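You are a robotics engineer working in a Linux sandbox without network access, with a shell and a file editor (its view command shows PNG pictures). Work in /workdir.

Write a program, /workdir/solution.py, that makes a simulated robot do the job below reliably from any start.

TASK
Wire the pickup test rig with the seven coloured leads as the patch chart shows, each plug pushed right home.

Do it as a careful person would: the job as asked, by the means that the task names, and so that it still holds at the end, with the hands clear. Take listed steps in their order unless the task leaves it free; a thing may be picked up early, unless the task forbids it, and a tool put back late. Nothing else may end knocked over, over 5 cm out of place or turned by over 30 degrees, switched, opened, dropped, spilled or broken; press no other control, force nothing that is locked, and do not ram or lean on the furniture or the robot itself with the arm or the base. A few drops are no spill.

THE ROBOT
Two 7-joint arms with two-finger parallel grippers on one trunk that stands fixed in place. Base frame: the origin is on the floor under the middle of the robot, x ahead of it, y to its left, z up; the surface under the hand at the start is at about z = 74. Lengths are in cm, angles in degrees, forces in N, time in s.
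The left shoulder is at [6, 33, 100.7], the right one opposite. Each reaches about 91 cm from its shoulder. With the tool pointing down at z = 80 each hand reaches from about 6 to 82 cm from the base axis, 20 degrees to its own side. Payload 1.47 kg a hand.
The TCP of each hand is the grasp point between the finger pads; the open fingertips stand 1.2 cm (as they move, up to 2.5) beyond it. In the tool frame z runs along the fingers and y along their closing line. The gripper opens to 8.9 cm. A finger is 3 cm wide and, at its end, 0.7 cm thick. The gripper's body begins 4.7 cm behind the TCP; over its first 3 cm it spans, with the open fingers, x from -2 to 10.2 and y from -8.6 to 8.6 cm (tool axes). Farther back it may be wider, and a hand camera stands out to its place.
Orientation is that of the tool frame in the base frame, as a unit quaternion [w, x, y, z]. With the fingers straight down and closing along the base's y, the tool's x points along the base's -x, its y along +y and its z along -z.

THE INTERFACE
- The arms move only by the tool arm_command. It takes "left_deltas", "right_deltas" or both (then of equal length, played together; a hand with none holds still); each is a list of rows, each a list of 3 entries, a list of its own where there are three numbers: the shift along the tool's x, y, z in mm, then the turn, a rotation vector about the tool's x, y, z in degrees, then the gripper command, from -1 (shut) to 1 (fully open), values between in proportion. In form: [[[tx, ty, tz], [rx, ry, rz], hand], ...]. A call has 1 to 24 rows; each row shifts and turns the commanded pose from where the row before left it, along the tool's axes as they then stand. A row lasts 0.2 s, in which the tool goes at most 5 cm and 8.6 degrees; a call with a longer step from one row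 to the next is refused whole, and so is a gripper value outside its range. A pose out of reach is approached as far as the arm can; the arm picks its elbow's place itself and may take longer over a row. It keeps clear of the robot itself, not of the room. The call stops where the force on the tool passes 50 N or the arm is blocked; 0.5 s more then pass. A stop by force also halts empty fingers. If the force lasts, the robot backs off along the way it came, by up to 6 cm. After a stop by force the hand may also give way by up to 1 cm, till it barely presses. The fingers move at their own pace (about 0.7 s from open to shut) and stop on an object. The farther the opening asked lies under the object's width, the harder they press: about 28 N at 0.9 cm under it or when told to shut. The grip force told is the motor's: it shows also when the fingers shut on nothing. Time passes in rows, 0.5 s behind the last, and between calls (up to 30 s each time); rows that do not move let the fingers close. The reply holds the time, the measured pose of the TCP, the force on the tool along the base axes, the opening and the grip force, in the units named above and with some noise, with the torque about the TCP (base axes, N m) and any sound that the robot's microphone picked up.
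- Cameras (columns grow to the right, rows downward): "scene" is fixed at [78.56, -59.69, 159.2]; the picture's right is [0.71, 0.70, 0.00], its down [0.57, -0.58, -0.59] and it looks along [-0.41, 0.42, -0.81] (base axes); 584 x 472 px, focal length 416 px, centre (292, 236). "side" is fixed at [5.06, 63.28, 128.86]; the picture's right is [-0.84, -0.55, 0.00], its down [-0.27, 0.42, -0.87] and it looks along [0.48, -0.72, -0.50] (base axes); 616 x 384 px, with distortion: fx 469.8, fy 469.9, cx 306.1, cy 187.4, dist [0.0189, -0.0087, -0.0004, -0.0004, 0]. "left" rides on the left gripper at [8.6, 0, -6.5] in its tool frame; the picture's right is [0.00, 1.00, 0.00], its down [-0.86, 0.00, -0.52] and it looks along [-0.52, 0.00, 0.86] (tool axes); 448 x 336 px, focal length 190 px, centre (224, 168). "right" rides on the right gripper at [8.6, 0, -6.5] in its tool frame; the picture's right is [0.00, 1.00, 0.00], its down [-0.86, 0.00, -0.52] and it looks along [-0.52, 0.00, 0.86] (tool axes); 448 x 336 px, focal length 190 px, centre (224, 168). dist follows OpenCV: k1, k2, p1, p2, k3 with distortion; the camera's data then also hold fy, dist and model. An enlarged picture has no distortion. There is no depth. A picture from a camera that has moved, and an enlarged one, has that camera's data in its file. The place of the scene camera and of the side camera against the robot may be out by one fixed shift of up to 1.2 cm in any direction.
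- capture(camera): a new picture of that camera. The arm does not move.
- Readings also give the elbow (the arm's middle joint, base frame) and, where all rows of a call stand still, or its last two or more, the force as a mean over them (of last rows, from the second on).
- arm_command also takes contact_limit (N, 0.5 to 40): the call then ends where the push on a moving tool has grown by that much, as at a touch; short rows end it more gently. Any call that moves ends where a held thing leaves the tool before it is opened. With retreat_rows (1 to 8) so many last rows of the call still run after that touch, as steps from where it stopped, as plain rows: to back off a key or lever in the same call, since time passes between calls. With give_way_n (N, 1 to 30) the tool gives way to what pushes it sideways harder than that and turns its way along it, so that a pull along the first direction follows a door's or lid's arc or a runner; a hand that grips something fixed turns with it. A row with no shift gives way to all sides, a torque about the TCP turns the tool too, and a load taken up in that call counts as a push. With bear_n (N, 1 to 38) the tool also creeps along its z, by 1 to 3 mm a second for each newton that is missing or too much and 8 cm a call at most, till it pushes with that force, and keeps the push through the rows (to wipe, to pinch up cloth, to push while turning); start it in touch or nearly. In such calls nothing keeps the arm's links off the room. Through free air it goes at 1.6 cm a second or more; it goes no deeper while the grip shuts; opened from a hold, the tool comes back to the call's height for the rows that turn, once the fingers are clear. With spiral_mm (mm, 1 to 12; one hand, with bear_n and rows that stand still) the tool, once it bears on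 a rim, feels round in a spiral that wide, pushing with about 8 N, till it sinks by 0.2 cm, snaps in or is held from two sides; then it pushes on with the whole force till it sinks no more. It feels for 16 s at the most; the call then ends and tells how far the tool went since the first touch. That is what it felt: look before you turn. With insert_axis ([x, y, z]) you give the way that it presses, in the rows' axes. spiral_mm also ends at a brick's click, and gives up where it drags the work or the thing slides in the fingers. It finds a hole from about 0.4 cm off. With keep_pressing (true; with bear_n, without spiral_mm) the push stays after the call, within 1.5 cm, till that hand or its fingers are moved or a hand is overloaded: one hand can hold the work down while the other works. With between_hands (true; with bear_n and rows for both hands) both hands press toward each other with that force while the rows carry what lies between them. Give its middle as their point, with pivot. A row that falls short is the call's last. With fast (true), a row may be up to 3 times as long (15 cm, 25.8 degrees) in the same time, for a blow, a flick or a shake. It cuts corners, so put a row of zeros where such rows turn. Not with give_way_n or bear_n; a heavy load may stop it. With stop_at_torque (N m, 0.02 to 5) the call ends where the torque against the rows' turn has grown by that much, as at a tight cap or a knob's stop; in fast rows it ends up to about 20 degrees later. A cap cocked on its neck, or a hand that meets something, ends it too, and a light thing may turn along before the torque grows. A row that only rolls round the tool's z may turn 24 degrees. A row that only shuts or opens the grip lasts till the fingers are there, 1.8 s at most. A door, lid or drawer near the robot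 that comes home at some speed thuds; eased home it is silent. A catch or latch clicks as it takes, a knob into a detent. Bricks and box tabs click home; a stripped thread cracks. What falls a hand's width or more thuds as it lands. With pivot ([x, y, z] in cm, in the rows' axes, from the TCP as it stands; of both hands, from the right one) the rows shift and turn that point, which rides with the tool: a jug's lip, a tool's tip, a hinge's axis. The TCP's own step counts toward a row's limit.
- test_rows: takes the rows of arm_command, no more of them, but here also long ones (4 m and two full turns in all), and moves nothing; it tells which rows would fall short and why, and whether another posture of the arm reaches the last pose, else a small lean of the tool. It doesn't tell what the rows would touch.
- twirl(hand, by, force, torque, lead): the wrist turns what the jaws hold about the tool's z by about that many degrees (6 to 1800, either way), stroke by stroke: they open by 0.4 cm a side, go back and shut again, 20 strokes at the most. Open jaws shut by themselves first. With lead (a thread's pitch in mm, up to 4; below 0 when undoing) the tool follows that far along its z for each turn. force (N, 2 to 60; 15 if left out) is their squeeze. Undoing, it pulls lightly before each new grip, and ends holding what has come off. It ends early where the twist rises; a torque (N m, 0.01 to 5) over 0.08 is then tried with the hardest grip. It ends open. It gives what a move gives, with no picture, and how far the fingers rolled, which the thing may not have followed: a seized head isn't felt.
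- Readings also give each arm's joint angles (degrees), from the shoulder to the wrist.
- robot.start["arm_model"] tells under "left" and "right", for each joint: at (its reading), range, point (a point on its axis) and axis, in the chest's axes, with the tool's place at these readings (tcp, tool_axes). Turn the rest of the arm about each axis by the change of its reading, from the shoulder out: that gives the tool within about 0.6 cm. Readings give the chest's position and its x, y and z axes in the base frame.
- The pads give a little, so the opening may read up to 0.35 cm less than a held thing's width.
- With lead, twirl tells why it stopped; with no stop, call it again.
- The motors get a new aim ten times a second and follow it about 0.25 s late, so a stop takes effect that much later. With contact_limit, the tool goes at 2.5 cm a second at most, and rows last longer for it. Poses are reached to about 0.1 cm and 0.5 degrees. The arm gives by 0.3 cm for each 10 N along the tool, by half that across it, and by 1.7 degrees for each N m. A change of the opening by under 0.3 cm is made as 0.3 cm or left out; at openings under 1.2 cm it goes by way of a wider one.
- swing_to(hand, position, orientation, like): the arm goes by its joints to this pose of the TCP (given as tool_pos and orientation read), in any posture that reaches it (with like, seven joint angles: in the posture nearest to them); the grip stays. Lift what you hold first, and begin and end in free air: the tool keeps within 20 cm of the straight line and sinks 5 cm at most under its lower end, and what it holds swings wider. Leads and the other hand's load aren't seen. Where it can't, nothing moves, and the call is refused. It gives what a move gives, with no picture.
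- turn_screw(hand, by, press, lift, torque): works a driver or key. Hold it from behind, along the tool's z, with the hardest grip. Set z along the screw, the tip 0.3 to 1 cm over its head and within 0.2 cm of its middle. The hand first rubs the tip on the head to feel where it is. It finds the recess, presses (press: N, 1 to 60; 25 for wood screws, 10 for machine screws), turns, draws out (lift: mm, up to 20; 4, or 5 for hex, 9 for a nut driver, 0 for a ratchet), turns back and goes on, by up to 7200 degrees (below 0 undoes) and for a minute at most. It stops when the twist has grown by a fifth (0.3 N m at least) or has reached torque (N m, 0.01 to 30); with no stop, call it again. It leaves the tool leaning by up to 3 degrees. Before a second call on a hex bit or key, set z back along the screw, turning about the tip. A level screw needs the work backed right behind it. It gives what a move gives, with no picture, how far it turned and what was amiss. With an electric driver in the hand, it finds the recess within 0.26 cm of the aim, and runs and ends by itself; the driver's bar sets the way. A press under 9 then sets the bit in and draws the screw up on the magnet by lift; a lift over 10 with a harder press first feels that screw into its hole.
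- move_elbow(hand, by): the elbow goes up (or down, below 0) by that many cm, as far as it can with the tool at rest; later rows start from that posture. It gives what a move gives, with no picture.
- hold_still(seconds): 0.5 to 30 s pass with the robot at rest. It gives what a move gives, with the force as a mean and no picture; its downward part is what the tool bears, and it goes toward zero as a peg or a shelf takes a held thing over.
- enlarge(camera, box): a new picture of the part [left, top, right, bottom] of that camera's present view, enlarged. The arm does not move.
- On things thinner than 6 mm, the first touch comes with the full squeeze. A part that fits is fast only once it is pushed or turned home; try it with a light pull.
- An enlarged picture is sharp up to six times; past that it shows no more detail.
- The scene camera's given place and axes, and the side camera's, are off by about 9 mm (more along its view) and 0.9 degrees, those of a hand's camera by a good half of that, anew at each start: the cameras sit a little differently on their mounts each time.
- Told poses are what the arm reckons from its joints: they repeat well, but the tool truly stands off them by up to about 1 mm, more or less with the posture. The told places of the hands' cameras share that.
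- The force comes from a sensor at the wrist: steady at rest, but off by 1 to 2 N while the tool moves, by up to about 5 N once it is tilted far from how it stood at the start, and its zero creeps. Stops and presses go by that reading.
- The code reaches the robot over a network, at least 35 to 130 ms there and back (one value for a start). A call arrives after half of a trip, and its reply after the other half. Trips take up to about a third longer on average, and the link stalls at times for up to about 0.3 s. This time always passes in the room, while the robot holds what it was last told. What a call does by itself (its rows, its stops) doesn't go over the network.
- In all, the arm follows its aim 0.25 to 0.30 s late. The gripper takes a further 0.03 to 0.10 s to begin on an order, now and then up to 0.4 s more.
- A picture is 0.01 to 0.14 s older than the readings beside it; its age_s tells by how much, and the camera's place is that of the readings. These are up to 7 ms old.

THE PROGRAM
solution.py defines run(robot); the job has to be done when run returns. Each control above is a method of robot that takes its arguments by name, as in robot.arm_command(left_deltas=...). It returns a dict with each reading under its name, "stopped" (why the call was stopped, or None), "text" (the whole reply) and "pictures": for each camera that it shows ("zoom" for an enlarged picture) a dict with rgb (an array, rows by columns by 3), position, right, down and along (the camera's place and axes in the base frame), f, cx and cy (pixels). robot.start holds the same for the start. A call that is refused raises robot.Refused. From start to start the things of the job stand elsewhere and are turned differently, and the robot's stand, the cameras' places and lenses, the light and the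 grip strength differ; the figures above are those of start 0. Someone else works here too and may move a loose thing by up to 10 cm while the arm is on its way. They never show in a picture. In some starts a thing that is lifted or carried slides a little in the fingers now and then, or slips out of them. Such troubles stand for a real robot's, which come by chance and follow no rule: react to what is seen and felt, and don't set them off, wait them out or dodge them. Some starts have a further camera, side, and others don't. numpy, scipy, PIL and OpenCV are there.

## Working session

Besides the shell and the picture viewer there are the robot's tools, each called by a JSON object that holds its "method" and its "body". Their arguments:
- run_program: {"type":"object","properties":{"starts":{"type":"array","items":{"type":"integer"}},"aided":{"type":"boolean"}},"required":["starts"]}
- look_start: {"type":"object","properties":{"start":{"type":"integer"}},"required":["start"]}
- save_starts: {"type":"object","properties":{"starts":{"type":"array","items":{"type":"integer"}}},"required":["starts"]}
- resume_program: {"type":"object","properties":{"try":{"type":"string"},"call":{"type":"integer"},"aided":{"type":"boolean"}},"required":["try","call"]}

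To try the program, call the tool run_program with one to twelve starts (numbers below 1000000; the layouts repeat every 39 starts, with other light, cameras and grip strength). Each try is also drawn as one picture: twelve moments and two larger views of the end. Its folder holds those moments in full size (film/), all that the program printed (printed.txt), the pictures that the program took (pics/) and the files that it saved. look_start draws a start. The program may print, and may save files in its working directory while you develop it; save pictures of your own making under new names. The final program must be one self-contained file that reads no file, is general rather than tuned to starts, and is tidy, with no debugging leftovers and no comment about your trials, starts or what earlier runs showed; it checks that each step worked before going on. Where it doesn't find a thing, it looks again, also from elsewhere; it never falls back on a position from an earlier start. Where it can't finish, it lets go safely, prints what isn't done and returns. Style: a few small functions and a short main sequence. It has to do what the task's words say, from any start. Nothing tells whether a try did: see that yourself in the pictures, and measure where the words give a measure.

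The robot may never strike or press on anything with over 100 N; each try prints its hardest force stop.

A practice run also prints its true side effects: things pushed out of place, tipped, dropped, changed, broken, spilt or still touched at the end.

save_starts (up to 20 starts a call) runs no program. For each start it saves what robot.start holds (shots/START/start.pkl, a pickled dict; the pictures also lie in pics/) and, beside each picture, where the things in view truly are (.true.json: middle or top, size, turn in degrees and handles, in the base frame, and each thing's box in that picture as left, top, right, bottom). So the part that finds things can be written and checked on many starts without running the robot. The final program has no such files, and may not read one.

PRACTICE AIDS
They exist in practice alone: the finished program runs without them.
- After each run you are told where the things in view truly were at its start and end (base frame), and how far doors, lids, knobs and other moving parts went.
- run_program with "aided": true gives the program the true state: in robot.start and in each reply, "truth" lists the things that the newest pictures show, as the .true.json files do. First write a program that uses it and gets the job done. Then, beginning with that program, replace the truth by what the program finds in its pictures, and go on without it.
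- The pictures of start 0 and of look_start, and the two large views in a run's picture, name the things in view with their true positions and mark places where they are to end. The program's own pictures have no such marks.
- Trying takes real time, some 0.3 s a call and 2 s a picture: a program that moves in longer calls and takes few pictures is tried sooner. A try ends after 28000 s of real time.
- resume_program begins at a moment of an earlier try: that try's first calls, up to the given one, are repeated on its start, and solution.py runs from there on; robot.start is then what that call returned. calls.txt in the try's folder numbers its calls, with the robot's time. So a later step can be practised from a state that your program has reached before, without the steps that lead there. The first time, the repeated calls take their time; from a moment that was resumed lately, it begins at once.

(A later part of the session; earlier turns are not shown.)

View /workdir/w/m.png

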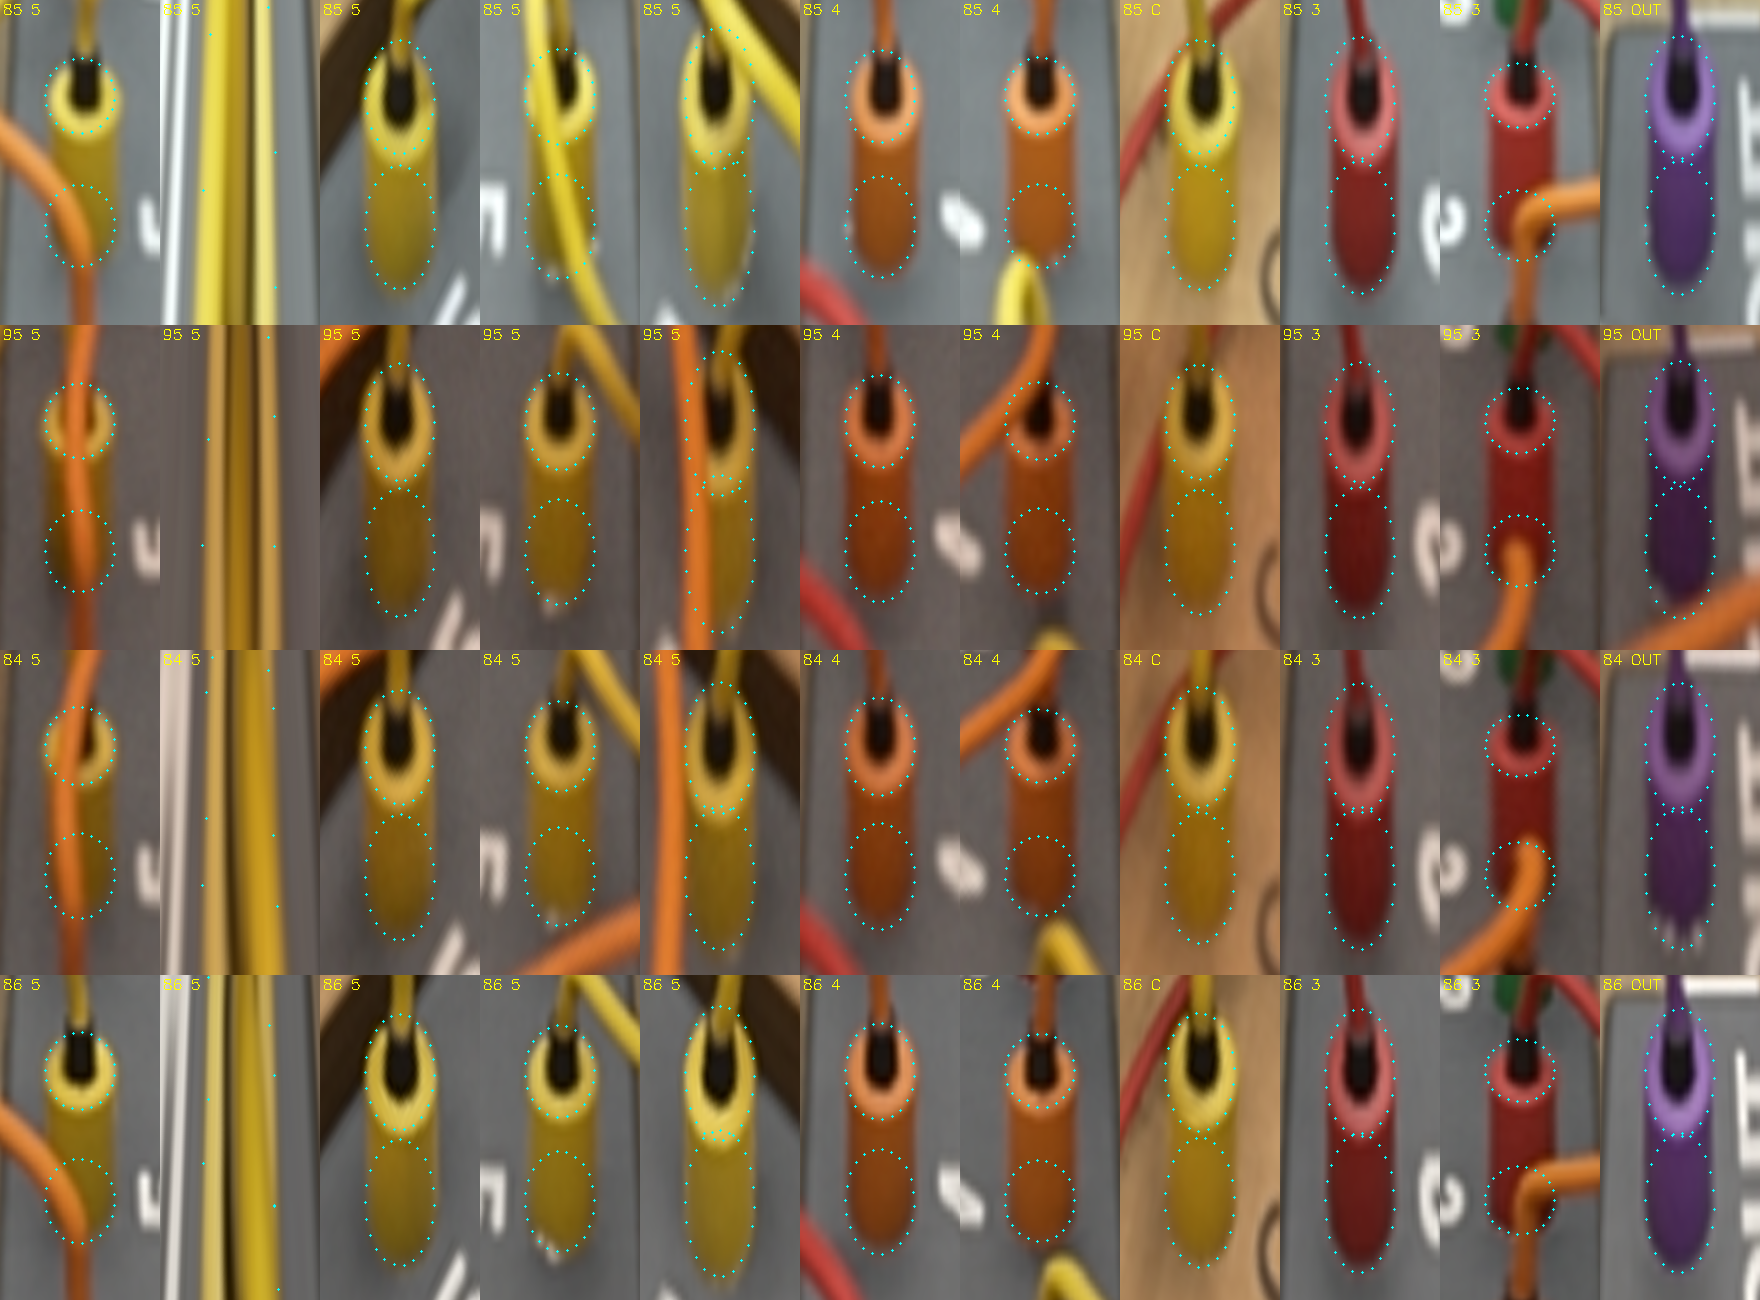

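```bash
cd /workdir && for d in runs/062_*; do cmp solution.py $d/solution.py || echo DIFF $d; done; python3 -m py_compile solution.py && echo compiles; grep -n "open(\|pickle\|truth\|imwrite\|LOG\|DEBUG" solution.py; sed -n 1,14p solution.py; grep -H "" runs/062_*/printed.txt
```

```text
compiles
"""Wire the pickup test rig as its patch chart shows.

Lengths are in cm and angles in degrees, in the robot's base frame unless said otherwise.
"""
from collections import namedtuple
from contextlib import suppress
from itertools import combinations, islice, product

import cv2
import numpy as np
from scipy import ndimage
from scipy.optimize import least_squares, linear_sum_assignment
from scipy.spatial.transform import Rotation

runs/062_start84/printed.txt:Setback: something stands in the way to the white plug.
```

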